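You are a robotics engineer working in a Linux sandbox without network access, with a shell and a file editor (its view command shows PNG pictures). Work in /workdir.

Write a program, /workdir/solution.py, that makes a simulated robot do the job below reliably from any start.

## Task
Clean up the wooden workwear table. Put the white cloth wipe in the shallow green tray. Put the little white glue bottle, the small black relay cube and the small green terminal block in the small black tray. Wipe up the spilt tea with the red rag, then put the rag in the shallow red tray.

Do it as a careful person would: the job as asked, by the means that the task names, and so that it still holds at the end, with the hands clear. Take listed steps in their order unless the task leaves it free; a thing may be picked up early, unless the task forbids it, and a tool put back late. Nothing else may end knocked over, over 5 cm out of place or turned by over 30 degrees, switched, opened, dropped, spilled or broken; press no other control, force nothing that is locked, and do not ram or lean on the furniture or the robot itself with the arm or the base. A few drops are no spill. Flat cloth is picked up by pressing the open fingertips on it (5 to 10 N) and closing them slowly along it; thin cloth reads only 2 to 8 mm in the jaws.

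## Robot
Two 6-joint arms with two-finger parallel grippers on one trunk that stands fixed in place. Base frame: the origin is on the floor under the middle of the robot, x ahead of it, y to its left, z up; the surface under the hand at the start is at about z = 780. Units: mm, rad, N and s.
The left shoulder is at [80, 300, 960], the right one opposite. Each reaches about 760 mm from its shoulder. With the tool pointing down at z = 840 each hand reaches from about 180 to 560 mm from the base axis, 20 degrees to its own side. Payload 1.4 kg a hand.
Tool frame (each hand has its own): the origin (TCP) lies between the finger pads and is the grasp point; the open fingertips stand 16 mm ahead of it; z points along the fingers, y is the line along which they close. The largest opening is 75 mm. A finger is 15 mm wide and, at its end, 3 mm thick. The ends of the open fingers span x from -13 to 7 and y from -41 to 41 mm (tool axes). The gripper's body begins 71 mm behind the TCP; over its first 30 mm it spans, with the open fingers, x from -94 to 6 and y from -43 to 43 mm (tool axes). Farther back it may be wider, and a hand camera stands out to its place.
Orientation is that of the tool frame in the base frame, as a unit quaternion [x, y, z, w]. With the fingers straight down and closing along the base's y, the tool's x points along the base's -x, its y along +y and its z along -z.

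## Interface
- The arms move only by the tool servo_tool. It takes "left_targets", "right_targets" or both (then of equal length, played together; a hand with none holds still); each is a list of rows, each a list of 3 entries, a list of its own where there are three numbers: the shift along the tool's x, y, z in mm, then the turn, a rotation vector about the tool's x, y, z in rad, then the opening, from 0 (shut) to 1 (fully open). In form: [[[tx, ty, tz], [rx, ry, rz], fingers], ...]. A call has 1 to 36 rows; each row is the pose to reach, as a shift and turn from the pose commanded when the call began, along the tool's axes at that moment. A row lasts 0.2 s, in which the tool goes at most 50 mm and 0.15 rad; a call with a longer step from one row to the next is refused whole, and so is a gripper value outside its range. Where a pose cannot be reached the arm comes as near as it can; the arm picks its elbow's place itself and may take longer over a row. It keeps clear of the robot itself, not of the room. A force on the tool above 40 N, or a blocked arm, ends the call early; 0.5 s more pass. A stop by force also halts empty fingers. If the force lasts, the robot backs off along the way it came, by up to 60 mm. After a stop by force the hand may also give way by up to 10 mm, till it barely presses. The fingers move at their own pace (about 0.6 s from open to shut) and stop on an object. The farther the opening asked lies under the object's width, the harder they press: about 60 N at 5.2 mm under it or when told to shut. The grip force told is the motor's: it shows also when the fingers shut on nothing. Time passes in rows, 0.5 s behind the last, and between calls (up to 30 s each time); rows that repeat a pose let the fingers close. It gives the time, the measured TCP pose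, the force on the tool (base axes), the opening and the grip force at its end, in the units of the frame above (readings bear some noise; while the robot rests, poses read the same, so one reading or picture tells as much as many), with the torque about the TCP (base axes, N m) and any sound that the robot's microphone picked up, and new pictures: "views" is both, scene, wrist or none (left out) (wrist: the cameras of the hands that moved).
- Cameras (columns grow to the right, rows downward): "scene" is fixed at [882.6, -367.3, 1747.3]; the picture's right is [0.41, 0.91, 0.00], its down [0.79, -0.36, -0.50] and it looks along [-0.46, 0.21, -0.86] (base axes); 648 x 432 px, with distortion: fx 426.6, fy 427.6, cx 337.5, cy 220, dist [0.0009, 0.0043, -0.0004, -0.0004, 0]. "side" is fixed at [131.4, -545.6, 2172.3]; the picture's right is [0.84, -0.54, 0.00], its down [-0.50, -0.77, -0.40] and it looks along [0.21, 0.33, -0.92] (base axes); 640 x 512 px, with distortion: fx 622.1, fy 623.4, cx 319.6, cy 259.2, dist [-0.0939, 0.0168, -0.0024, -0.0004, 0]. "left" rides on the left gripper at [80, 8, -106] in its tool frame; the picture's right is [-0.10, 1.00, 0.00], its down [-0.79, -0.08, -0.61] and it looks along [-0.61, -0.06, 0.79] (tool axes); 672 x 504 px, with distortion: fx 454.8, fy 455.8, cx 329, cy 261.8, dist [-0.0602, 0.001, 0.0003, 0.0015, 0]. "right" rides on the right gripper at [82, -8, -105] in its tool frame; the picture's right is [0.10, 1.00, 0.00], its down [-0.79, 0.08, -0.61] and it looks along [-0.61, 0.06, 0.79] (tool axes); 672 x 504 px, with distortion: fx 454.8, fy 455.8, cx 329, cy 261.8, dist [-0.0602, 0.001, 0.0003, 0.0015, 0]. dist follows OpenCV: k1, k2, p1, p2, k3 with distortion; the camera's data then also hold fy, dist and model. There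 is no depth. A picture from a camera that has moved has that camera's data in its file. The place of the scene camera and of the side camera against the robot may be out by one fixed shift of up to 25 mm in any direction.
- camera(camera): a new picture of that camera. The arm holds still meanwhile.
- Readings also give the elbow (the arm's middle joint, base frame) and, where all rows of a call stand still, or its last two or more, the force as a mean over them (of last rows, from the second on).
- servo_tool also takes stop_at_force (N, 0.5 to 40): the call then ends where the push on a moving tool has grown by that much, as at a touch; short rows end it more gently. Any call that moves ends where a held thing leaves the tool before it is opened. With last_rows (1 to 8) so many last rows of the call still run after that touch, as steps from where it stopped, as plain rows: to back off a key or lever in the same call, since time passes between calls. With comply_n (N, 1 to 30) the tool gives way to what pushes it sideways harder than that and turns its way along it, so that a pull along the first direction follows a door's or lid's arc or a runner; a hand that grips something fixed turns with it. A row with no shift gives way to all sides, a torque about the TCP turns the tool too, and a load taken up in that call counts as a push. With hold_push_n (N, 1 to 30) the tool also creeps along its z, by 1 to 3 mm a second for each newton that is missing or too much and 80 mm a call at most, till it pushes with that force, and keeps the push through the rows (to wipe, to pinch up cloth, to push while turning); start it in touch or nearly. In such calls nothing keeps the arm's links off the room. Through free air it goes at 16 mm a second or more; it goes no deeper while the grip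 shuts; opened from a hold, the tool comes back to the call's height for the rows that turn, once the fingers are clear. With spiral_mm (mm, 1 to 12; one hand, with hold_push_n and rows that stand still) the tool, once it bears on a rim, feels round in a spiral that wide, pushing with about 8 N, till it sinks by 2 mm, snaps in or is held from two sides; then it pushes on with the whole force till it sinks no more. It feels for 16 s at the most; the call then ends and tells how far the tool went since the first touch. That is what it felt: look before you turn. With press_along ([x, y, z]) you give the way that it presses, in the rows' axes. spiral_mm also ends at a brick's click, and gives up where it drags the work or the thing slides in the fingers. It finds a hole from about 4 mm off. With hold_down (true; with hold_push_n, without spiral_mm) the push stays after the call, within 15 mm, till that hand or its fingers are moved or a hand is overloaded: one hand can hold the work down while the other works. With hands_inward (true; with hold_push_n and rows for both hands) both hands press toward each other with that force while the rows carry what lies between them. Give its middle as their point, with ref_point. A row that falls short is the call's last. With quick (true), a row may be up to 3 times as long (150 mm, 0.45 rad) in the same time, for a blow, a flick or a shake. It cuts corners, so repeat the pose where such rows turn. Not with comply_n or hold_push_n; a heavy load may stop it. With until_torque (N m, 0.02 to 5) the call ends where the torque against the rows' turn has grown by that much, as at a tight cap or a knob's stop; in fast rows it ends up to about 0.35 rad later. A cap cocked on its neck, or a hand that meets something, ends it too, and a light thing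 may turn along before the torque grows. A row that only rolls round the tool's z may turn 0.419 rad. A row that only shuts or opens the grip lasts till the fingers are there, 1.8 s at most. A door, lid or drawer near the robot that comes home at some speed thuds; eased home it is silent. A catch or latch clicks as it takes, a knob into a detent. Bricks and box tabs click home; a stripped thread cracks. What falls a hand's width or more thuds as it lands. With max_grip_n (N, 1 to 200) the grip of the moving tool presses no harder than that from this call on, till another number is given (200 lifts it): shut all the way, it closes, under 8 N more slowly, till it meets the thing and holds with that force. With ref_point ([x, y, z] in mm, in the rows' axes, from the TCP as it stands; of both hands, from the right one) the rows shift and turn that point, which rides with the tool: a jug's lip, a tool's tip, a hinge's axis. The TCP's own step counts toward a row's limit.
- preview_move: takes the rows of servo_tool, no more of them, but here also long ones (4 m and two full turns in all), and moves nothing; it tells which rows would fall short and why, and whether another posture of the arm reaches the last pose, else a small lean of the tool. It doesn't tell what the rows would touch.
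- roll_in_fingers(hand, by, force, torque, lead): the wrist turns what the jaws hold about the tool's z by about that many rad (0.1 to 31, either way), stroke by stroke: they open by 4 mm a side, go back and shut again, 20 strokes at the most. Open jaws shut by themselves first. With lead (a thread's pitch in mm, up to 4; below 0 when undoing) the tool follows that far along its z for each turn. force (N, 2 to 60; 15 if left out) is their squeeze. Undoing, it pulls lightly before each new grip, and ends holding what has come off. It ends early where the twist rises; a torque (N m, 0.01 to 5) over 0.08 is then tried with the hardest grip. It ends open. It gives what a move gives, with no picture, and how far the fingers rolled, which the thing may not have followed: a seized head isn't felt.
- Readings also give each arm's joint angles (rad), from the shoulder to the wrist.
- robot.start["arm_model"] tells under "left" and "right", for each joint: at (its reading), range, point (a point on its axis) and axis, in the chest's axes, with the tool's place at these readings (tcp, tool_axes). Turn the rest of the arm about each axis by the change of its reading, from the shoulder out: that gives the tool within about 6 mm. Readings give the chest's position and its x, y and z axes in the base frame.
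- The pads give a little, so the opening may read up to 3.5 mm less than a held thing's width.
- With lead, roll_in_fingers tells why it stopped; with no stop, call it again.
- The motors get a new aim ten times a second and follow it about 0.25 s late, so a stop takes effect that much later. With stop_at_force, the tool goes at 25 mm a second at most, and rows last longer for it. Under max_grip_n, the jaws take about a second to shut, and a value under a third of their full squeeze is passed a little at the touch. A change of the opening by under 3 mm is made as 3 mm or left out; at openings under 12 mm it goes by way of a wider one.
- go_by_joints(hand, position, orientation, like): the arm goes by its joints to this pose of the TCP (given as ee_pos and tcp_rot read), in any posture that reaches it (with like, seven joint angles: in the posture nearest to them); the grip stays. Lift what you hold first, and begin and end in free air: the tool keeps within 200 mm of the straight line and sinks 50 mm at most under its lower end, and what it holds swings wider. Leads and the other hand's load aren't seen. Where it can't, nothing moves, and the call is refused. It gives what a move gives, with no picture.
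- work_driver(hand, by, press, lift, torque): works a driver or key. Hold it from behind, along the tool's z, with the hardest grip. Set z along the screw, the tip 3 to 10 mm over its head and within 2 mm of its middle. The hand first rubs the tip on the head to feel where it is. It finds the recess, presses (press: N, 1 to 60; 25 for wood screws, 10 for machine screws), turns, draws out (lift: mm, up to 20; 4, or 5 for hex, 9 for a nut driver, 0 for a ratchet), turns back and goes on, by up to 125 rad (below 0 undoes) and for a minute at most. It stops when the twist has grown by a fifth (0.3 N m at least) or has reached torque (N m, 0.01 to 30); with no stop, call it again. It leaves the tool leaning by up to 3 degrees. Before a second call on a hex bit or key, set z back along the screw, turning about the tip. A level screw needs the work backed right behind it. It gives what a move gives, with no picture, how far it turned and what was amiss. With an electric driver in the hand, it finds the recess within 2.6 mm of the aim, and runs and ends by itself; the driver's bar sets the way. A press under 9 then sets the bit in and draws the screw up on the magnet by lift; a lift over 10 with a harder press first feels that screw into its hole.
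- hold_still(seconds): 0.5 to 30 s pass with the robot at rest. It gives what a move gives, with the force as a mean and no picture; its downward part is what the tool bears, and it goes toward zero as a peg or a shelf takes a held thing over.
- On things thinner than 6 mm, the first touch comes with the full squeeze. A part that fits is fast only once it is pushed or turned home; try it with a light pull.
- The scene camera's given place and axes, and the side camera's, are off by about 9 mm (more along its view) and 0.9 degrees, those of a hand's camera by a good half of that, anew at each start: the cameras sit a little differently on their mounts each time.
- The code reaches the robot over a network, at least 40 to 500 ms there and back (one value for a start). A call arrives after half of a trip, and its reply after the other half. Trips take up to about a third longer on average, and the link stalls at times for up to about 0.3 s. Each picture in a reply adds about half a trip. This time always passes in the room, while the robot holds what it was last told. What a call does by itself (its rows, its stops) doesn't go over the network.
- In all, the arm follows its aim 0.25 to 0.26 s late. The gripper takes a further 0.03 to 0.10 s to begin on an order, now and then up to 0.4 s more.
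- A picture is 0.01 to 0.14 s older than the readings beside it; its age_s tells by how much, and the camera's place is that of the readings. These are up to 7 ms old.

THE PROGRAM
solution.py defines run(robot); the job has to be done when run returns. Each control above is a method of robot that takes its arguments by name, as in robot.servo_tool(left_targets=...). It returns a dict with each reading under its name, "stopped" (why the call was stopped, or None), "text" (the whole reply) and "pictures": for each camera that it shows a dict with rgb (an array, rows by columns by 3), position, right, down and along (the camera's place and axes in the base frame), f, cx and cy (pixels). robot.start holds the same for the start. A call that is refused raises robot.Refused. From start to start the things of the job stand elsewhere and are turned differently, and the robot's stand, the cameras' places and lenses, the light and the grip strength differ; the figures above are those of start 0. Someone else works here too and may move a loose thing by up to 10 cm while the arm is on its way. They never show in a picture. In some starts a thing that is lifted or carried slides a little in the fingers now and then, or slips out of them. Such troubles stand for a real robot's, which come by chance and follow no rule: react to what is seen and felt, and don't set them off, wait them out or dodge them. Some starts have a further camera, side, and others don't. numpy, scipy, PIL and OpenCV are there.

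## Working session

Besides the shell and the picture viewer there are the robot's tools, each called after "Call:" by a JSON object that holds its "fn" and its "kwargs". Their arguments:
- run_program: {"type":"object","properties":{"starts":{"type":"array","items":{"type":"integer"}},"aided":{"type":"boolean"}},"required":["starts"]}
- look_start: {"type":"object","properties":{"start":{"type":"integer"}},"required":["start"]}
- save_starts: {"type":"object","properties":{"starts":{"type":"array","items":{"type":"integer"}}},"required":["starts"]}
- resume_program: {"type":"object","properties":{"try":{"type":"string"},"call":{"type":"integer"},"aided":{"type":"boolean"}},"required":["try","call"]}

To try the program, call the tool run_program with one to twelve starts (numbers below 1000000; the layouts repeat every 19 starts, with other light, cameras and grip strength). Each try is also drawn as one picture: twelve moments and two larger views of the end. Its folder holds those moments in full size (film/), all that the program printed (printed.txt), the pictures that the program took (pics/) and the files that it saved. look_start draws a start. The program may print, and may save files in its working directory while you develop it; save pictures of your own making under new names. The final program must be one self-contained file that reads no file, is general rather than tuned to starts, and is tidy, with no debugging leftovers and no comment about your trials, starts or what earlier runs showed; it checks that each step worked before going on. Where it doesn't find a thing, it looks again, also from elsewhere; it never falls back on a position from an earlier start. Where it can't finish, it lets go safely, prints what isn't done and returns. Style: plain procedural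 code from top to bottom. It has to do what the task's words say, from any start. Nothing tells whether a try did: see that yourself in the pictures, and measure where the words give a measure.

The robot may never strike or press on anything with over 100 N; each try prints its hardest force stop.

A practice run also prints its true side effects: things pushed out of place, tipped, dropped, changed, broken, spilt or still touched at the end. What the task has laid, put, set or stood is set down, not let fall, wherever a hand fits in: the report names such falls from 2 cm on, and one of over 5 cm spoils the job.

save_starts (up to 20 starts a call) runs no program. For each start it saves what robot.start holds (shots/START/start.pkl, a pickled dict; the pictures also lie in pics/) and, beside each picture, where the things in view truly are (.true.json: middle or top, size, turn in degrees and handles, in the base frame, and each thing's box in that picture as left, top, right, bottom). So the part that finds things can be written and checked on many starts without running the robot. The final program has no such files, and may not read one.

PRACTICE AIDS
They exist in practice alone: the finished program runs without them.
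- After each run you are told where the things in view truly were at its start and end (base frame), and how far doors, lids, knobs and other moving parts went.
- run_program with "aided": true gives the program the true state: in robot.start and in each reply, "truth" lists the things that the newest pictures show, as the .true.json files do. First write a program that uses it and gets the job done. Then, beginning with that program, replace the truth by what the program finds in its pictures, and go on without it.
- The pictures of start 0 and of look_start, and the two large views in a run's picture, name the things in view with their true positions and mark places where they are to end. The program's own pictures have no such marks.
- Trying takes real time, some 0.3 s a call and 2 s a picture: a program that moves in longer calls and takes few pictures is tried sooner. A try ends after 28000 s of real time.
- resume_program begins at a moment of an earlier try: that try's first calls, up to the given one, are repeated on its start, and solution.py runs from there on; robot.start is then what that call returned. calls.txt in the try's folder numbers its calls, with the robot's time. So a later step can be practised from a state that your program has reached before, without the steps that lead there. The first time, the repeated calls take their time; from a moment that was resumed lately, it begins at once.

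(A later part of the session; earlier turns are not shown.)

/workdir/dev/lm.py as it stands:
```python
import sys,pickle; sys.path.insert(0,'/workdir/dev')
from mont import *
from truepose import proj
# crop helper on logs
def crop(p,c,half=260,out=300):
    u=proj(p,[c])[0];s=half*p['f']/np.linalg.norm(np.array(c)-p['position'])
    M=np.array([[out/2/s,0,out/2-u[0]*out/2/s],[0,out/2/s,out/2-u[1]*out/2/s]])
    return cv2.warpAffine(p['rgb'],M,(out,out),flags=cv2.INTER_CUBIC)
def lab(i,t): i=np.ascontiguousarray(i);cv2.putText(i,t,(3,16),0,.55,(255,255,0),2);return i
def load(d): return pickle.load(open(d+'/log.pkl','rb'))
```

```bash
cd /workdir/dev; cat src/d_job.py
```

```text
# ---------------------------------------------------------------- the small parts

def upright_bottle(thing):
    return thing.name == "glue bottle" and not any(thing.rest)


def hold_of(thing, point, heading, pitch):
    """How a part sits in the tool frame once the pads have shut on it and squared it up; its shell has a margin."""
    quarter = 90 * round((thing.yaw - heading) / 90)
    ahead = (thing.place - point) @ spin(heading)[:, 0]
    body = make_thing(thing.name, (ahead, 0, thing.place[2] - point[2]), quarter, thing.rest)
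    axes, corners = attitude(0, pitch), np.vstack(pieces_of(body))
    width = np.ptp(corners[:, 1])
    shell = box_points(*[np.linspace(lo, hi, 3) for lo, hi in zip(corners.min(axis=0), corners.max(axis=0))])
    if thing.name == "glue bottle":
        shell = corners[::3]
    shell = shell + 4 * unit((shell - body.place) * (1, 1, 0) + 1e-9)
    return SimpleNamespace(name=thing.name, rest=thing.rest, quarter=quarter, width=width, least_gap=width / 3,
                           points=shell @ axes, foot=body.place @ axes, up=UP @ axes,
                           taken_at=(point, attitude(heading, pitch)))


def plan_setting(w, load, keep_free=None):
    """The best way to set a held part down in the black tray, away from a spot that is to be kept free."""
    tray = w.things["black tray"]
    upright = upright_bottle(load)
    roll, pitch, side = combinations(range(-75, 76, 15), range(0, 56, 5), (0,) if upright else (-15, 0, 15))
    axes = attitude(azimuth("right", tray.place) + roll, pitch, side)
    tilt = np.degrees(np.arccos(np.clip((axes @ load.up)[:, 2], -1, 1)))
    axes, tilt, pitch = (a[tilt < (3 if upright else 19)] for a in (axes, tilt, pitch))
    shell = np.vstack(hand_pieces("right", load.width)[:2] + [load.points])
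    offsets = np.c_[-(axes @ load.foot)[:, :2], TRAY_FLOOR - (axes[:, 2] @ shell.T).min(axis=1)]
    slots = tray.place + box_points(np.linspace(-44, 44, 17), np.linspace(-24, 24, 9), (0,)) @ spin(tray.yaw).T
    points = (slots[:, None] + offsets).reshape(-1, 3)
    axes, slots = np.tile(axes, (len(slots), 1, 1)), np.repeat(slots, len(offsets), axis=0)
    score = merit(w, "right", points, axes, load.width + LET_GO, 14 if keep_free is None else 7, [load.name], load)
    score += np.minimum(spare_reach(w, "right", points + 55 * UP, axes) + 12, 0)
    score -= np.resize(0.12 * tilt + 0.04 * pitch, len(score))
    if keep_free is not None:
        score += 0.11 * np.linalg.norm(slots - keep_free, axis=1)
    if upright:  # it stands in the way of the hand, so it goes to the far side
        score += 0.15 * (slots - tray.place) @ spin(azimuth("right", tray.place))[:, 0]
    best = score.argmax()
    return SimpleNamespace(point=points[best], axes=axes[best], slot=slots[best], score=score[best])


def spot_for_block(w, name):
    """Where in the black tray the terminal block will fit best, as long as another part is at hand before it."""
    if name == "terminal block":
        return None
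    return plan_setting(w, hold_of(make_thing("terminal block", (3, 0, -18)), np.zeros(3), 0, 30)).slot


def plan_grasp(w, thing):
    """The pose for taking a part that serves best both here and at the tray."""
    upright = upright_bottle(thing)
    if upright:
        heading, pitch, side = combinations(azimuth("right", thing.place) + np.arange(-105, 106, 15),
                                            range(0, 56, 5), (0,))
        cost, sides = 0.03 * abs(heading - azimuth("right", thing.place)), np.zeros(len(heading))
    else:
        quarter, skew, pitch, side = combinations(range(4), (-12, 0, 12), range(0, 41, 10), (-14, -7, 0, 7, 14))
        heading, sides = thing.yaw + 90 * quarter + skew, quarter % 2
        width = np.where(sides, *thing.size[:2])
        cost = 0.25 * abs(skew) + 0.35 * abs(side) + np.where(width > 52, 500, 0.3 * (width - width.min()))
        cost += 10 * sides * (thing.name == "relay")  # its blades stand out of one end
    axes = attitude(heading, pitch, side)
    if upright:
        points = thing.place + 48 * UP - axes @ (-5, 0, 0)
    else:
        points = thing.place - axes @ (-2, 0, 7)
        lowest = (axes[:, 2] @ np.vstack(hand_pieces("right", 60)[:2]).T).min(axis=1)
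        points[:, 2] = thing.place[2] + (7 if thing.name == "relay" else 2) - lowest
    score = np.minimum(*[merit(w, "right", points - back * axes[..., 2], axes, FULL_GAP, 18, [thing.name])
                         for back in (0, 45)]) - cost
    options, keep_free = [], spot_for_block(w, thing.name)
    for kind in set(zip(pitch, sides)):
        best = np.argmax(np.where((pitch == kind[0]) & (sides == kind[1]), score, -np.inf))
        if score[best] > score.max() - 20:
            load = hold_of(thing, points[best], heading[best], pitch[best])
            options.append((0.7 * score[best] + plan_setting(w, load, keep_free).score, best, load.width))
    _, best, width = max(options)
    if spare_reach(w, "right", points[best], axes[best]) < -8:
        raise RuntimeError("it lies out of reach")
    return SimpleNamespace(point=points[best], axes=axes[best], heading=heading[best], pitch=pitch[best], width=width)


def check_place(w, thing, goal):
    """Look at a thing from the hand again and shift the hand's goal with it; raises if it is no longer there."""
    found, share = sight_again(w, look(w, "right"), thing)
    if not found and share > (0.55 if thing.name in PARTS else 0.75):
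        return thing
    if (not found or np.linalg.norm(found.thing.place - thing.place) > 22
            or (not upright_bottle(thing) and abs(found.thing.yaw - thing.yaw) > 15)):
        raise RuntimeError(f"the {thing.name} is not where it was seen")
    note(w, found.thing)
    w.sag["right"] = np.clip(w.sag["right"] - found.nudge[2], -8, 12)
    turn = spin(found.thing.yaw - thing.yaw) if thing.name in TRAYS else np.eye(3)
    goal.point = found.thing.place + turn @ (goal.point - thing.place)
    return found.thing


def take_part(w, thing):
    """Pick up a part with the right hand, looking again on the way down."""
    grasp = plan_grasp(w, thing)
    back = -grasp.axes[:, 2]
    w.opening["right"] = 1.0
    travel(w, "right", grasp.point + 60 * back, grasp.axes)
    settle(w, "right", grasp.point + 60 * back, grasp.axes, 8)
    thing = check_place(w, thing, grasp)
    settle(w, "right", grasp.point + 22 * back, grasp.axes, 5, step=10)
    thing = check_place(w, thing, grasp)
    if settle(w, "right", grasp.point, grasp.axes, 3, step=6) > 6:
        raise RuntimeError("the fingers don't get down to it")
    set_fingers(w, "right", grasp.width + 6, rows=4)
    load = hold_of(thing, tcp(w, "right"), grasp.heading, grasp.pitch)
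    set_fingers(w, "right", 0, max_grip_n=GRIP[thing.name])
    if abs(gap_of(w, "right") - load.width) > 7:
        set_fingers(w, "right", FULL_GAP, rows=3)
        raise RuntimeError("the fingers didn't shut on it as they should")
    w.load["right"] = load
    rise(w, "right", grasp.point[2] + 45, step=12)
    if has_slid(w, "right"):
        raise RuntimeError("it has slid in the fingers")


def has_slid(w, hand):
    """Tell whether a part has slid down so far that the fingers hold it by another place."""
    load = w.load[hand]
    return bool(load) and load.name in PARTS and abs(gap_of(w, hand) - load.width) > 7


def let_go(w, hand, beyond):
    """Stop pressing on what has been set down, open the fingers a little and draw them up; gives where they let go."""
    here, axes = hand_pose(w, hand)
    go(w, hand, here + beyond * UP, axes)
    here, axes = hand_pose(w, hand)
    set_fingers(w, hand, gap_of(w, hand) + LET_GO, rows=4)
    rise(w, hand, here[2] + 75, step=10)
    return here, axes


def set_part(w):
    """Carry the held part to the black tray and set it down inside."""
    load = w.load["right"]
    survey(w, ["black tray"])
    tray = w.things["black tray"]
    goal = plan_setting(w, load, spot_for_block(w, load.name))
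    travel(w, "right", goal.point + 66 * UP, goal.axes)
    if has_slid(w, "right"):
        raise RuntimeError("it has slid in the fingers")
    settle(w, "right", goal.point + 56 * UP, goal.axes, 4)
    survey(w, ["black tray"], doubt=30)  # the black hand over it blurs its outline
    if w.things["black tray"] is not tray:
        raise RuntimeError("the black tray has moved")
    check_place(w, tray, goal)
    settle(w, "right", goal.point + 47 * UP, goal.axes, 2.5, step=8)
    above, beyond = touch_down(w, "right", goal.point, goal.axes)
    crowded = len(w.bumps) >= 3  # then it may rest on another part
    if above > (38 if crowded else 25 if upright_bottle(load) else 16):
        here, axes = hand_pose(w, "right")
        w.bumps.append(((here + axes @ load.foot)[:2], 0.0, np.array([6.0, 6.0]), TABLE + TRAY_FLOOR + above))
        raise RuntimeError("it meets something above the tray's floor")
    here, axes = let_go(w, "right", beyond)
    foot, heading = (here + axes @ load.foot)[:2], np.degrees(np.arctan2(-axes[0, 1], axes[1, 1]))
    note(w, make_thing(load.name, np.r_[foot, TABLE + TRAY_FLOOR], heading + load.quarter, load.rest))


def shows_in_tray(w, view, name):
    """Tell whether a picture shows a part in the black tray, and enter how it lies there."""
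    found = sight(w, view, "black tray")
    if found:
        view = nudged(view, found.nudge)
        if view.camera in ARM_AXIS:
            note(w, found.thing)
    tray = found.thing if found else w.things["black tray"]
    colour, least = {"glue bottle": ("white", 300), "relay": ("print or brass", 15),
                     "terminal block": ("green", 60)}[name]
    pixel = np.linalg.norm(tray.place - view.place) / view.lens[0, 0]
    others = [piece for other in PARTS if other in w.done for piece in pieces_of(w.things[other])]
    blind = view.hidden | ~mouth_of(view, tray, 5)
    if name == "relay":
        blind |= grow(silhouette(view, others), 5 / pixel)
    mask = view.masks[colour] & ~blind
    if mask.sum() * pixel ** 2 < least:
        return False
    thing = w.things.get(name)
    expected = grow(silhouette(view, pieces_of(thing) if thing and thing.place[2] > TABLE else []), 8 / pixel)
    middle = np.r_[to_level(view, [np.median(pixels_of(mask), axis=0)], TABLE + 25)[0, :2], TABLE + TRAY_FLOOR]
    if (mask & expected).sum() < 0.6 * mask.sum():
        found = name != "relay" and match_region(view, name, mask, blind, middle, None)
        if found or not expected.any():
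            note(w, found.thing if found else make_thing(name, middle, tray.yaw))
    elif name != "relay" and view.camera in ARM_AXIS:
        found, _ = sight_again(w, view, thing)
        if found:
            note(w, found.thing)
    return True


def in_black_tray(w, name):
    """Look into the black tray with the hand's camera and, if need be, with the fixed ones."""
    if shows_in_tray(w, look_at(w, "right", w.things["black tray"].place + 15 * UP, 300), name):
        return True
    park(w, "right")
    return any(shows_in_tray(w, look(w, camera), name) for camera in w.correction)


def put_part(w, name, tried):
    """One try at bringing a part into the black tray; tells whether it is seen to lie there."""
    if not tried:
        w.bumps = []
    if has_slid(w, "right"):
        put_back(w, "right")
    if ("black tray" not in w.things or w.load["right"]) and not find(w, "right", "black tray"):
        return False
    if not w.load["right"]:
        seen = survey(w, [n for n in TRAYS + PARTS if n not in w.done])
        if tried and name not in seen and in_black_tray(w, name):
            return True
        thing = locate(w, "right", name)
        if not thing:
            return in_black_tray(w, name)
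        take_part(w, thing)
    set_part(w)
    if not in_black_tray(w, name):
        raise RuntimeError("it doesn't show in the black tray")
    return True


# ---------------------------------------------------------------- cloth and tea

def plan_pinch(w, hand, cloth):
    """A pose for pinching a cloth near its middle; the fingers close along a long one, which folds it in two."""
    oblong = cloth.size[0] > 1.5 * cloth.size[1]
    skew, flip, pitch, along, across = combinations(range(-20, 21, 10) if oblong else range(-90, 90, 15), (-90, 90),
                                                    range(-10, 41, 10), (-20, -10, 0, 10, 20), (-10, 0, 10))
    heading = cloth.yaw + flip + skew
    axes = attitude(heading, pitch)
    points = cloth.place + np.c_[along, across, np.full(len(along), 2.0)] @ spin(cloth.yaw).T - axes @ (0, 0, 15)
    score = merit(w, hand, points, axes, PINCH_GAP, 28, [cloth.name])
    score -= 0.3 * abs(pitch) + 0.25 * np.hypot(along, across) + 0.2 * abs(skew) * oblong
    best = np.argmax(score - 0.02 * abs(wrap(heading - azimuth(hand, cloth.place))))
    return points[best], axes[best]


def press(w, hand, force):
    """The servo's options for keeping a push straight down."""
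    return {"hold_push_n": force, "press_along": (-UP @ hand_pose(w, hand)[1]).tolist()}


def check_cloth(w, hand, cloth):
    """Raise if the hand's camera shows bare table well within the patch that a cloth is believed to cover."""
    view = look(w, hand)
    core = ~grow(~cloth.patch, 18 / CELL) & from_above(view, ~view.hidden, TABLE)
    if (core & from_above(view, view.masks["wood"] & ~view.masks[COLOUR[cloth.name]], TABLE)).sum() > 0.12 * core.sum():
        raise RuntimeError("it is not where it was seen")


def take_cloth(w, hand, cloth):
    """Press the open fingertips on a cloth, close them slowly along it and lift it till it hangs."""
    point, axes = plan_pinch(w, hand, cloth)
    w.opening[hand] = PINCH_GAP / FULL_GAP
    travel(w, hand, point + 100 * UP, axes)
    settle(w, hand, point + 50 * UP, axes, 8, step=15)
    if "patch" in vars(cloth):
        check_cloth(w, hand, cloth)
    if touch_down(w, hand, point, axes)[0] > 25:
        raise RuntimeError("the fingers don't get down to it")
    set_fingers(w, hand, PINCH_GAP, rows=3, **press(w, hand, 7))
    for rows in (12, 1, 1):  # the call ends early if the fold loses touch with a pad as it rises
        set_fingers(w, hand, 0, rows=rows, max_grip_n=200, **press(w, hand, 7))
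        if not w.reply["stopped"]:
            break
    w.load[hand] = SimpleNamespace(name=cloth.name, least_gap=0.5, points=np.zeros((0, 3)),
                                   taken_at=(point + 15 * UP, axes))
    rise(w, hand, TABLE + 70, step=10)
    rise(w, hand, HANGING, step=20)


def lay_cloth(w, hand, offset):
    """Lower the hanging cloth into its tray, this far from the middle and with its ridge along it, and let go."""
    name = w.load[hand].name
    survey(w, [HOME[name]])
    tray = w.things[HOME[name]]
    axes = attitude(azimuth(hand, tray.place) + wrap(tray.yaw - azimuth(hand, tray.place), 180))
    point = tray.place + offset
    travel(w, hand, (*point[:2], HANGING), axes)
    survey(w, [tray.name])
    if w.things[tray.name] is not tray:
        raise RuntimeError(f"the {tray.name} has moved")
    go(w, hand, point + 90 * UP, axes, step=14)
    settle(w, hand, point + 40 * UP, axes, 6, step=10)
    set_fingers(w, hand, 32, rows=3)
    rise(w, hand, TABLE + 150, step=15)
    w.things[name] = heap_in(tray, name)


def cloth_at_tray(w, hand, name):
    """Tell from the fixed cameras whether a cloth lies in its tray, and give the places where it sticks out."""
    park(w, hand)
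    inside, outside = False, np.zeros(w.table.shape, bool)
    for camera in w.correction:
        view = look(w, camera)
        found = sight(w, view, HOME[name])
        view, tray = (nudged(view, found.nudge), found.thing) if found else (view, w.things[HOME[name]])
        cloth = view.masks[COLOUR[name]] & ~view.hidden
        room = grow(silhouette(view, pieces_of(tray) + pieces_of(heap_in(tray, name))), 3)
        joined = [region for region in blobs(cleaned(cloth), 50) if (region & room).any()]
        cloth &= ~view.masks["tray red"]
        if joined:
            outside |= from_above(view, np.any(joined, axis=0) & cloth & ~room, TABLE + 5)
        if name == "rag":  # a sheen on the red tray has the rag's colour, but no folds
            cloth &= view.masks["folds"]
        inside |= map_area(from_above(view, cloth & mouth_of(view, tray, 22), TABLE + 20)) > 500
    outside = morph(outside & w.table, cv2.MORPH_OPEN, 2)
    return inside, MAP[outside] if map_area(outside) > 400 else MAP[:0, 0]


def put_cloth(w, hand, name, tried):
    """One try at bringing a cloth into its tray; tells whether it is seen to lie there."""
    if HOME[name] not in w.things and not find(w, hand, HOME[name]):
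        return False
    offset = np.zeros(3)
    if not w.load[hand]:
        inside, outside = cloth_at_tray(w, hand, name) if tried else (False, ())
        tray = w.things[HOME[name]]
        if inside and len(outside) == 0:
            w.things[name] = heap_in(tray, name)
            return True
        if inside and len(outside) * CELL ** 2 < 8000:
            outward = unit(np.r_[outside.mean(axis=0), TABLE] - tray.place)
            cloth = altered(tray, name=name, place=tray.place + 20 * outward + 8 * UP, size=np.array([2, 1, 1]),
                            yaw=np.degrees(np.arctan2(outward[1], outward[0])))
            offset = -10 * outward
        else:
            cloth = find(w, hand, name)
        if not cloth:
            return False
        take_cloth(w, hand, cloth)
    lay_cloth(w, hand, offset)
    inside, outside = cloth_at_tray(w, hand, name)
    if not inside or len(outside):
        raise RuntimeError(f"it doesn't lie wholly in the {HOME[name]}")
    return True


def mop(w, wet):
    """Draw the rag to and fro over the wet points, in lanes that run round the left arm's axis."""
    middle = np.r_[wet.mean(axis=0), TABLE]
    frame = spin(azimuth("left", middle))
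    local = (wet - middle[:2]) @ frame[:2, :2]
    low, high = local.min(axis=0) - (10, 40), local.max(axis=0) + (10, 45)
    farthest = middle + frame @ (high[0] + 10, 0, 17)
    axes = lean_to_reach(w, "left", farthest[None], attitude([azimuth("left", middle)]))[0]
    path = []
    for k, lane in enumerate(np.linspace(low[0], high[0], 2 * int((high[0] - low[0]) / 36) + 2)):
        stroke = middle + box_points((lane,), np.linspace(high[1], low[1], 30)[::(-1) ** k], (0,)) @ frame.T
        free = np.all([overhang(w.things[tray], stroke) > 25 for tray in TRAYS if tray in w.things], axis=0)
        stroke += 4 * UP - axes @ (0, 0, 15)
        path.append(stroke[free & (clearance(w, "left", stroke, np.tile(axes, (len(stroke), 1, 1)), 5) > 12)])
    path = np.vstack(path)
    if len(path) < 2:
        raise RuntimeError("there is no room to mop")
    travel(w, "left", (*path[0, :2], HANGING - 25), axes)
    go(w, "left", path[0] + 40 * UP, axes, step=16)
    touch_down(w, "left", path[0], axes)
    steps = [np.linspace(a, b, int(np.linalg.norm(b - a) / 4) + 1, endpoint=False) for a, b in zip(path, path[1:])]
    for part in np.array_split(np.vstack(steps), 3):
        part[:, 2] = tcp(w, "left")[2]
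        follow(w, "left", part, np.tile(axes, (len(part), 1, 1)), step=16, **press(w, "left", 3))
    rise(w, "left", TABLE + 70, step=15)
    rise(w, "left", HANGING - 25, step=20)


def tea_left(w):
    """Take the rag aside and look for what is left of the tea; gives the wet points."""
    tea = w.things["tea"]
    travel(w, "left", (*(tea.place + (-120, 230, 0))[:2], HANGING), attitude(0))
    views = [look(w, "scene"), look_at(w, "right", tea.place, 330)]
    park(w, "right")
    wet = np.any([stains(w, view) for view in views], axis=0) & grow(tea.patch, 50 / CELL)
    return MAP[wet] if map_area(wet) > 20 else MAP[:0, 0]


def wipe_up_tea(w):
    """One try at mopping up the tea with the rag; tells whether the table is seen to be dry."""
    if not w.load["left"]:
        if "tea" not in w.things and not find(w, "left", "tea"):
            return False
        survey(w, TRAYS)
        rag = find(w, "left", "rag")
        if not rag:
            return False
        take_cloth(w, "left", rag)
    wet = MAP[w.things["tea"].patch]
    for _ in range(4):
        mop(w, wet)
        wet = tea_left(w)
        if len(wet) == 0:
            return True
    return False


# ---------------------------------------------------------------- the job

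def recover(w, hand):
    """After a trouble, take the hand up clear of things; fingers that hold nothing open a little first."""
    if not w.load[hand] and gap_of(w, hand) < 35:
        set_fingers(w, hand, gap_of(w, hand) + LET_GO)
    rise(w, hand, min(tcp(w, hand)[2] + 75, 920), step=15)


def put_back(w, hand):
    """Set down what a hand still holds where it was taken from."""
    point, axes = w.load[hand].taken_at
    if has_slid(w, hand):
        point = point + (35 if upright_bottle(w.load[hand]) else 8) * UP
    travel(w, hand, point + 60 * UP, axes)
    let_go(w, hand, touch_down(w, hand, point, axes)[1])


def carry_out(w, hand, name):
    """Do one step of the job, trying again after each trouble; tells whether it is done."""
    for tried in range(TRIES):
        try:
            if tried:
                recover(w, hand)
            if name == "tea":
                return wipe_up_tea(w)
            return put_part(w, name, tried) if name in PARTS else put_cloth(w, hand, name, tried)
        except RuntimeError as trouble:
            print(f"{name}: {trouble}")
    return False


def clear_hand(w, hand, go_home):
    """Leave a hand empty and clear of things."""
    for _ in range(3):
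        try:
            recover(w, hand)
            if w.load[hand]:
                put_back(w, hand)
            if go_home:
                park(w, hand)
            return
        except RuntimeError as trouble:
            print(f"{hand} hand: {trouble}")


def new_world(robot):
    start = robot.start
    return SimpleNamespace(
        robot=robot, reply=start, things={}, bumps=[], done=[], cast={},
        table=np.ones(MAP.shape[:2], bool), droop={hand: np.zeros(3) for hand in ARM_AXIS},
        sag={hand: 2.0 for hand in ARM_AXIS}, mount={hand: [] for hand in ARM_AXIS},
        load={hand: None for hand in ARM_AXIS}, opening={hand: 1.0 for hand in ARM_AXIS},
        correction={camera: (np.zeros(3), np.eye(3)) for camera in ("scene", "side") if camera in start["pictures"]})


def get_ready(w):
    """Calibrate the cameras and find what is on the table; the bottle and the black tray are measured closely."""
    pictures = w.robot.start["pictures"]
    calibrated = calibrate(w, pictures)
    outline_table(w, make_view(w, "scene", pictures["scene"]))
    survey(w, list(COLOUR), pictures)
    for hand, tray in (("left", "red tray"), ("right", "green tray")):
        if hand not in calibrated and locate(w, hand, tray):
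            calibrate(w, {camera: picture_of(w, camera) for camera in (*w.correction, hand)})
        park(w, hand)
    survey(w, list(COLOUR))
    locate(w, "right", "glue bottle")
    locate(w, "right", "black tray")


def run(robot):
    w = new_world(robot)
    try:
        get_ready(w)
    except RuntimeError as trouble:
        print(f"first look: {trouble}")
    for hand, names in (("right", ("wipe",) + PARTS), ("left", ("tea", "rag"))):
        for name in names:
            if carry_out(w, hand, name):
                w.done.append(name)
            elif name != "tea":
                clear_hand(w, hand, go_home=False)
        clear_hand(w, hand, go_home=True)
    undone = [name for name in ("wipe", *PARTS, "tea", "rag") if name not in w.done]
    print("Not done: " + ", ".join(undone) if undone else "All done.")
```

```bash
cd /workdir/dev; cat build.sh; cat rl.py; cat st.py; cat t19.py; cat t18.py; ls; ls /workdir /workdir/runs 2>/dev/null | head -60
```

```text
#!/bin/bash
# build.sh [final]
cd /workdir/dev
join() { cat src/a_head.py src/b_see.py src/c_move.py src/d_job.py; }
if [ "$1" = final ]; then join > ../solution.py; else
{ join; echo; echo; echo '# ==== development'; echo '_LOUD = "put_cloth put_part wipe_up_tea locate find look_at survey take_part set_part take_cloth lay_cloth mop travel settle touch_down rise park recover check_place in_black_tray check_cloth calibrate note tea_left cloth_at_tray put_back let_go check_hold".split()'
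echo '_QUIET = "sight_rigid sight_flat sight_again plan_grasp plan_pinch shows_in_tray".split()'; cat wrap.py; } > ../solution.py; fi
python3 -m py_compile ../solution.py && wc -l ../solution.py; rm -rf ../__pycache__
import sys,glob,os,pickle,time; os.environ['OMP_NUM_THREADS']='1'; sys.path.insert(0,'/workdir/dev')
import numpy as np,cv2
from mont import mont
from lm import lab
def rd(f): return cv2.imread(f)[...,::-1].copy()
class Lazy(dict):
    def __missing__(s,k):
        if k=='rgb': return rd(s['file'])
        raise KeyError(k)
def load(run):
    d='/workdir/runs/'+run;s,L=pickle.load(open(d+'/log.pkl','rb'))
    F=[f for f in sorted(glob.glob(d+'/pics/*.png'),key=lambda f:int(os.path.basename(f).split('_')[0])) if not os.path.basename(f).startswith('000_')]
    for c in s['pictures']: s['pictures'][c]=Lazy(s['pictures'][c],file=f'{d}/pics/000_{c}.png')
    for n,k,r in L:
        for c in r['pictures']:
            f=F.pop(0);assert f.endswith(c+'.png'),(f,c);r['pictures'][c]=Lazy(r['pictures'][c],file=f)
    return s,L
class Stop(BaseException): pass
class Replay:
    class Refused(Exception): pass
    def __init__(s,run,until=None): s.start,s.L=load(run);s.i=0;s.until=until
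    def __getattr__(s,name):
        def call(**k):
            if s.i==s.until or s.i>=len(s.L): raise Stop
            n,kk,r=s.L[s.i];assert n==name and kk.get('camera')==k.get('camera'),(s.i,n,name);s.i+=1;return r
        return call
def prog(run=None):
    g={}
    src=open(f'/workdir/runs/{run}/solution.py').read().split('# ==== development')[0] if run else ''.join(open('/workdir/dev/src/'+f).read() for f in ('a_head.py','b_see.py','c_move.py','d_job.py'))
    exec(compile(src,'prog','exec'),g);return g
def states(run):
    """Replays a run with its own program; gives for each camera call (call number, camera, picture, copy of w, truth, stack of function names)."""
    cache=f'/workdir/runs/{run}/states.pkl'
    if os.path.exists(cache): return pickle.load(open(cache,'rb'))
    import copy,inspect
    from types import SimpleNamespace
    g=prog(run);R=Replay(run);out=[];look=g['look'];g['print']=lambda *a:None
    def spy(w,camera):
        c=SimpleNamespace(**copy.deepcopy({k:v for k,v in vars(w).items() if k not in('robot','reply','table')}),reply=w.reply,table=w.table)
        v=look(w,camera);r=R.L[R.i-1][2]
        out.append((R.i,camera,r['pictures'][camera],c,{t['name']:t for t in r.get('truth') or [] if 'centre' in t},[f.function for f in inspect.stack(0)[1:6]]));return v
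    g['look']=spy
    try: g['run'](R)
    except Stop: pass
    pickle.dump(out,open(cache,'wb'));return out
def sel(runs,fn,cam=None,top=False):
    for run in runs:
        for st in states(run):
            if (st[5][0]==fn if top else fn in st[5]) and cam in(None,st[1]): yield (run,)+st
def runs_of(*n): return [os.path.basename(d) for k in n for d in sorted(glob.glob(f'/workdir/runs/{k:03d}_start*'),key=lambda d:int(d.split('start')[1]))]
if __name__=='__main__':
    s,L=load(sys.argv[1]);ims=[]
    for a in sys.argv[4:]:
        lo,hi=(map(int,a.split('-')) if '-' in a else (int(a),int(a)))
        for i in range(lo,hi+1):
            for c,p in (L[i-1][2] if i else s)['pictures'].items(): ims.append(lab(p['rgb'],f'{i} {c}'))
    mont(ims,int(sys.argv[2]),'/workdir/dev/m.png',float(sys.argv[3]))
import rl,sys,multiprocessing as mp
def f(r): return len(rl.states(r))
print(mp.Pool(2).map(f,rl.runs_of(*map(int,sys.argv[1:]))))
# touch_down steps at the tray: dz, Fz, true foot height, true shift; final error vs belief
import rl,re,sys,numpy as np
np.set_printoptions(precision=0,suppress=True)
num=lambda s:np.array([float(x) for x in re.findall(r'-?\d+\.?\d*',s)])
N={'glue bottle':'glue bottle','relay':'relay','terminal block':'four-way terminal block'}
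for run in rl.runs_of(*map(int,sys.argv[1:])):
    s,G=rl.load(run);T=lambda i:{t['name']:t for t in G[i-1][2].get('truth') or [] if 'centre' in t}
    L=re.sub(' +',' ',open(f'/workdir/runs/{run}/trace.txt').read()).split('\n');name=None;inset=False
    for i,l in enumerate(L):
        m=re.search(r'put_part ([a-z ]+) \d',l)
        if m: name=m[1];inset=False
        if 'set_part' in l: inset=True
        if 'touch_down right' in l and inset:
            inset=False;aim=num(re.search(r'\[([^\]]*)\]',l)[1]);c=int(l.split()[0]);j=i+1;out=''
            while ' . r' in L[j]:
                k=int(L[j].split()[0]);r=G[k-1][2];p=np.array(r['right_ee_pos']);q=np.array(G[k-2][2]['right_ee_pos'] if 'right_ee_pos' in G[k-2][2] else p)
                t=T(k).get(N[name]);out+=f" [{q[2]-p[2]:.0f} F{r['right_ft_force'][2]:.1f} h{t['foot_top_z'][0]-784 if t else -99:.0f}]";j+=1
            ab=num(L[j].split('->')[1])
            m=re.search(r'note +<([a-z ]*) \[([^\]]*)\]',L[j+1]);e=''
            if m:
                k2=k+4;t=T(k2).get(N[name]) or T(k2+1).get(N[name]);tr=T(k2).get('black parts tray');tr0=T(c).get('black parts tray')
                rel=np.array(G[k+1][2]['right_ee_pos'])-p
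                if t: e=f"true-noted {np.array(t['centre'])[:2]-num(m[2])[:2]} unwound {rel} tray moved {np.array(tr['centre'])[:2]-np.array(tr0['centre'])[:2] if tr and tr0 else ''}"
            print(run[9:],name[:5],out,'above',ab[0],e)
# tea before (start picture and last), patch outline, mop path
import rl,sys,numpy as np,cv2,re
from mont import mont
from lm import lab
g=rl.prog();ims=[]
for run in rl.runs_of(*map(int,sys.argv[1:])):
    S=list(rl.sel([run],'tea_left'))
    if not S: continue
    _,i,cam,pic,w,T,stack=S[0];c=w.things['tea'].place
    s,L=rl.load(run)
    a=np.arange(-100,100,0.8);P=np.dstack(np.meshgrid(c[0]+a,c[1]+a,indexing='ij'))
    v=g['make_view'](w,'scene',s['pictures']['scene'])
    px=g['to_pixels'](v,np.c_[P.reshape(-1,2),np.full(len(a)**2,780.)]).reshape(P.shape).astype(np.float32)
    im=cv2.remap(v.rgb,px,None,cv2.INTER_LINEAR)
    tp=lambda p:tuple(int(x) for x in ((np.asarray(p)[:2]-c[:2]+100)/0.8)[::-1])
    pa=w.things['tea'].patch
    for p in g['MAP'][pa&~g['morph'](pa,cv2.MORPH_ERODE,1)]: cv2.circle(im,tp(p),0,(0,255,255),-1)
    from scipy.spatial.transform import Rotation as R
    for k,(n,kw,r) in enumerate(L[:i]):
        if kw.get('hold_push_n')==3:
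            r0=L[k-1][2];p0=np.array(r0['left_ee_pos']);A=R.from_quat(r0['left_tcp_rot']).as_matrix()
            for row in kw['left_targets']: cv2.circle(im,tp(p0+A@np.array(row[0])+A@[0,0,15]),1,(0,0,255),-1)
            A=R.from_quat(r['left_tcp_rot']).as_matrix();cv2.circle(im,tp(np.array(r['left_ee_pos'])+A@[0,0,15]),3,(255,0,0),1)
            print(run,k,r['left_ee_pos'],r['left_ft_force'],r['t'])
    ims.append(lab(im,f'{run[9:]}'))
mont(ims,5,'m.png',1)
a.png
b.png
build.sh
calib.pkl
cs.py
data.py
e1.py
ed.py
endv.py
exlib.py
fing.py
hand.png
kin.py
lint.py
lm.py
m.png
m1.png
m2.py
mont.py
mp.py
o.py
reg.py
rl.py
scene0.png
scene9.png
side.png
slide.py
src
src_v1
src_v2
src_v3
st.py
t1.py
t10.py
t11.py
t12.py
t13.py
t14.py
t15.py
t16.py
t17.py
t18.py
t19.py
t2.py
t20.py
t21.py
t22.py
t23.py
t24.py
t25.py
t3.pkl
t3.py
t4.pkl
t4.py
t5.py
t5hand.pkl
t5scene.pkl
t6.py
t7.py
t8.py
t9.py
tips.py
tj.py
tr.sh
truepose.py
wrap.py
/workdir:
dev
pics
runs
shots
solution.py
start0

/workdir/runs:
002_start0
003_start1
003_start2
003_start3
003_start4
006_start0
006_start1
006_start2
006_start3
007_start0
007_start1
007_start2
007_start3
007_start5
007_start6
007_start7
007_start8
008_start0
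008_start1
008_start2
008_start3
008_start5
008_start6
008_start7
008_start8
009_start10
009_start11
009_start12
009_start13
009_start14
009_start15
009_start17
009_start2
009_start6
009_start9
010_start10
010_start12
010_start14
010_start16
010_start18
010_start3
010_start4
010_start9
```

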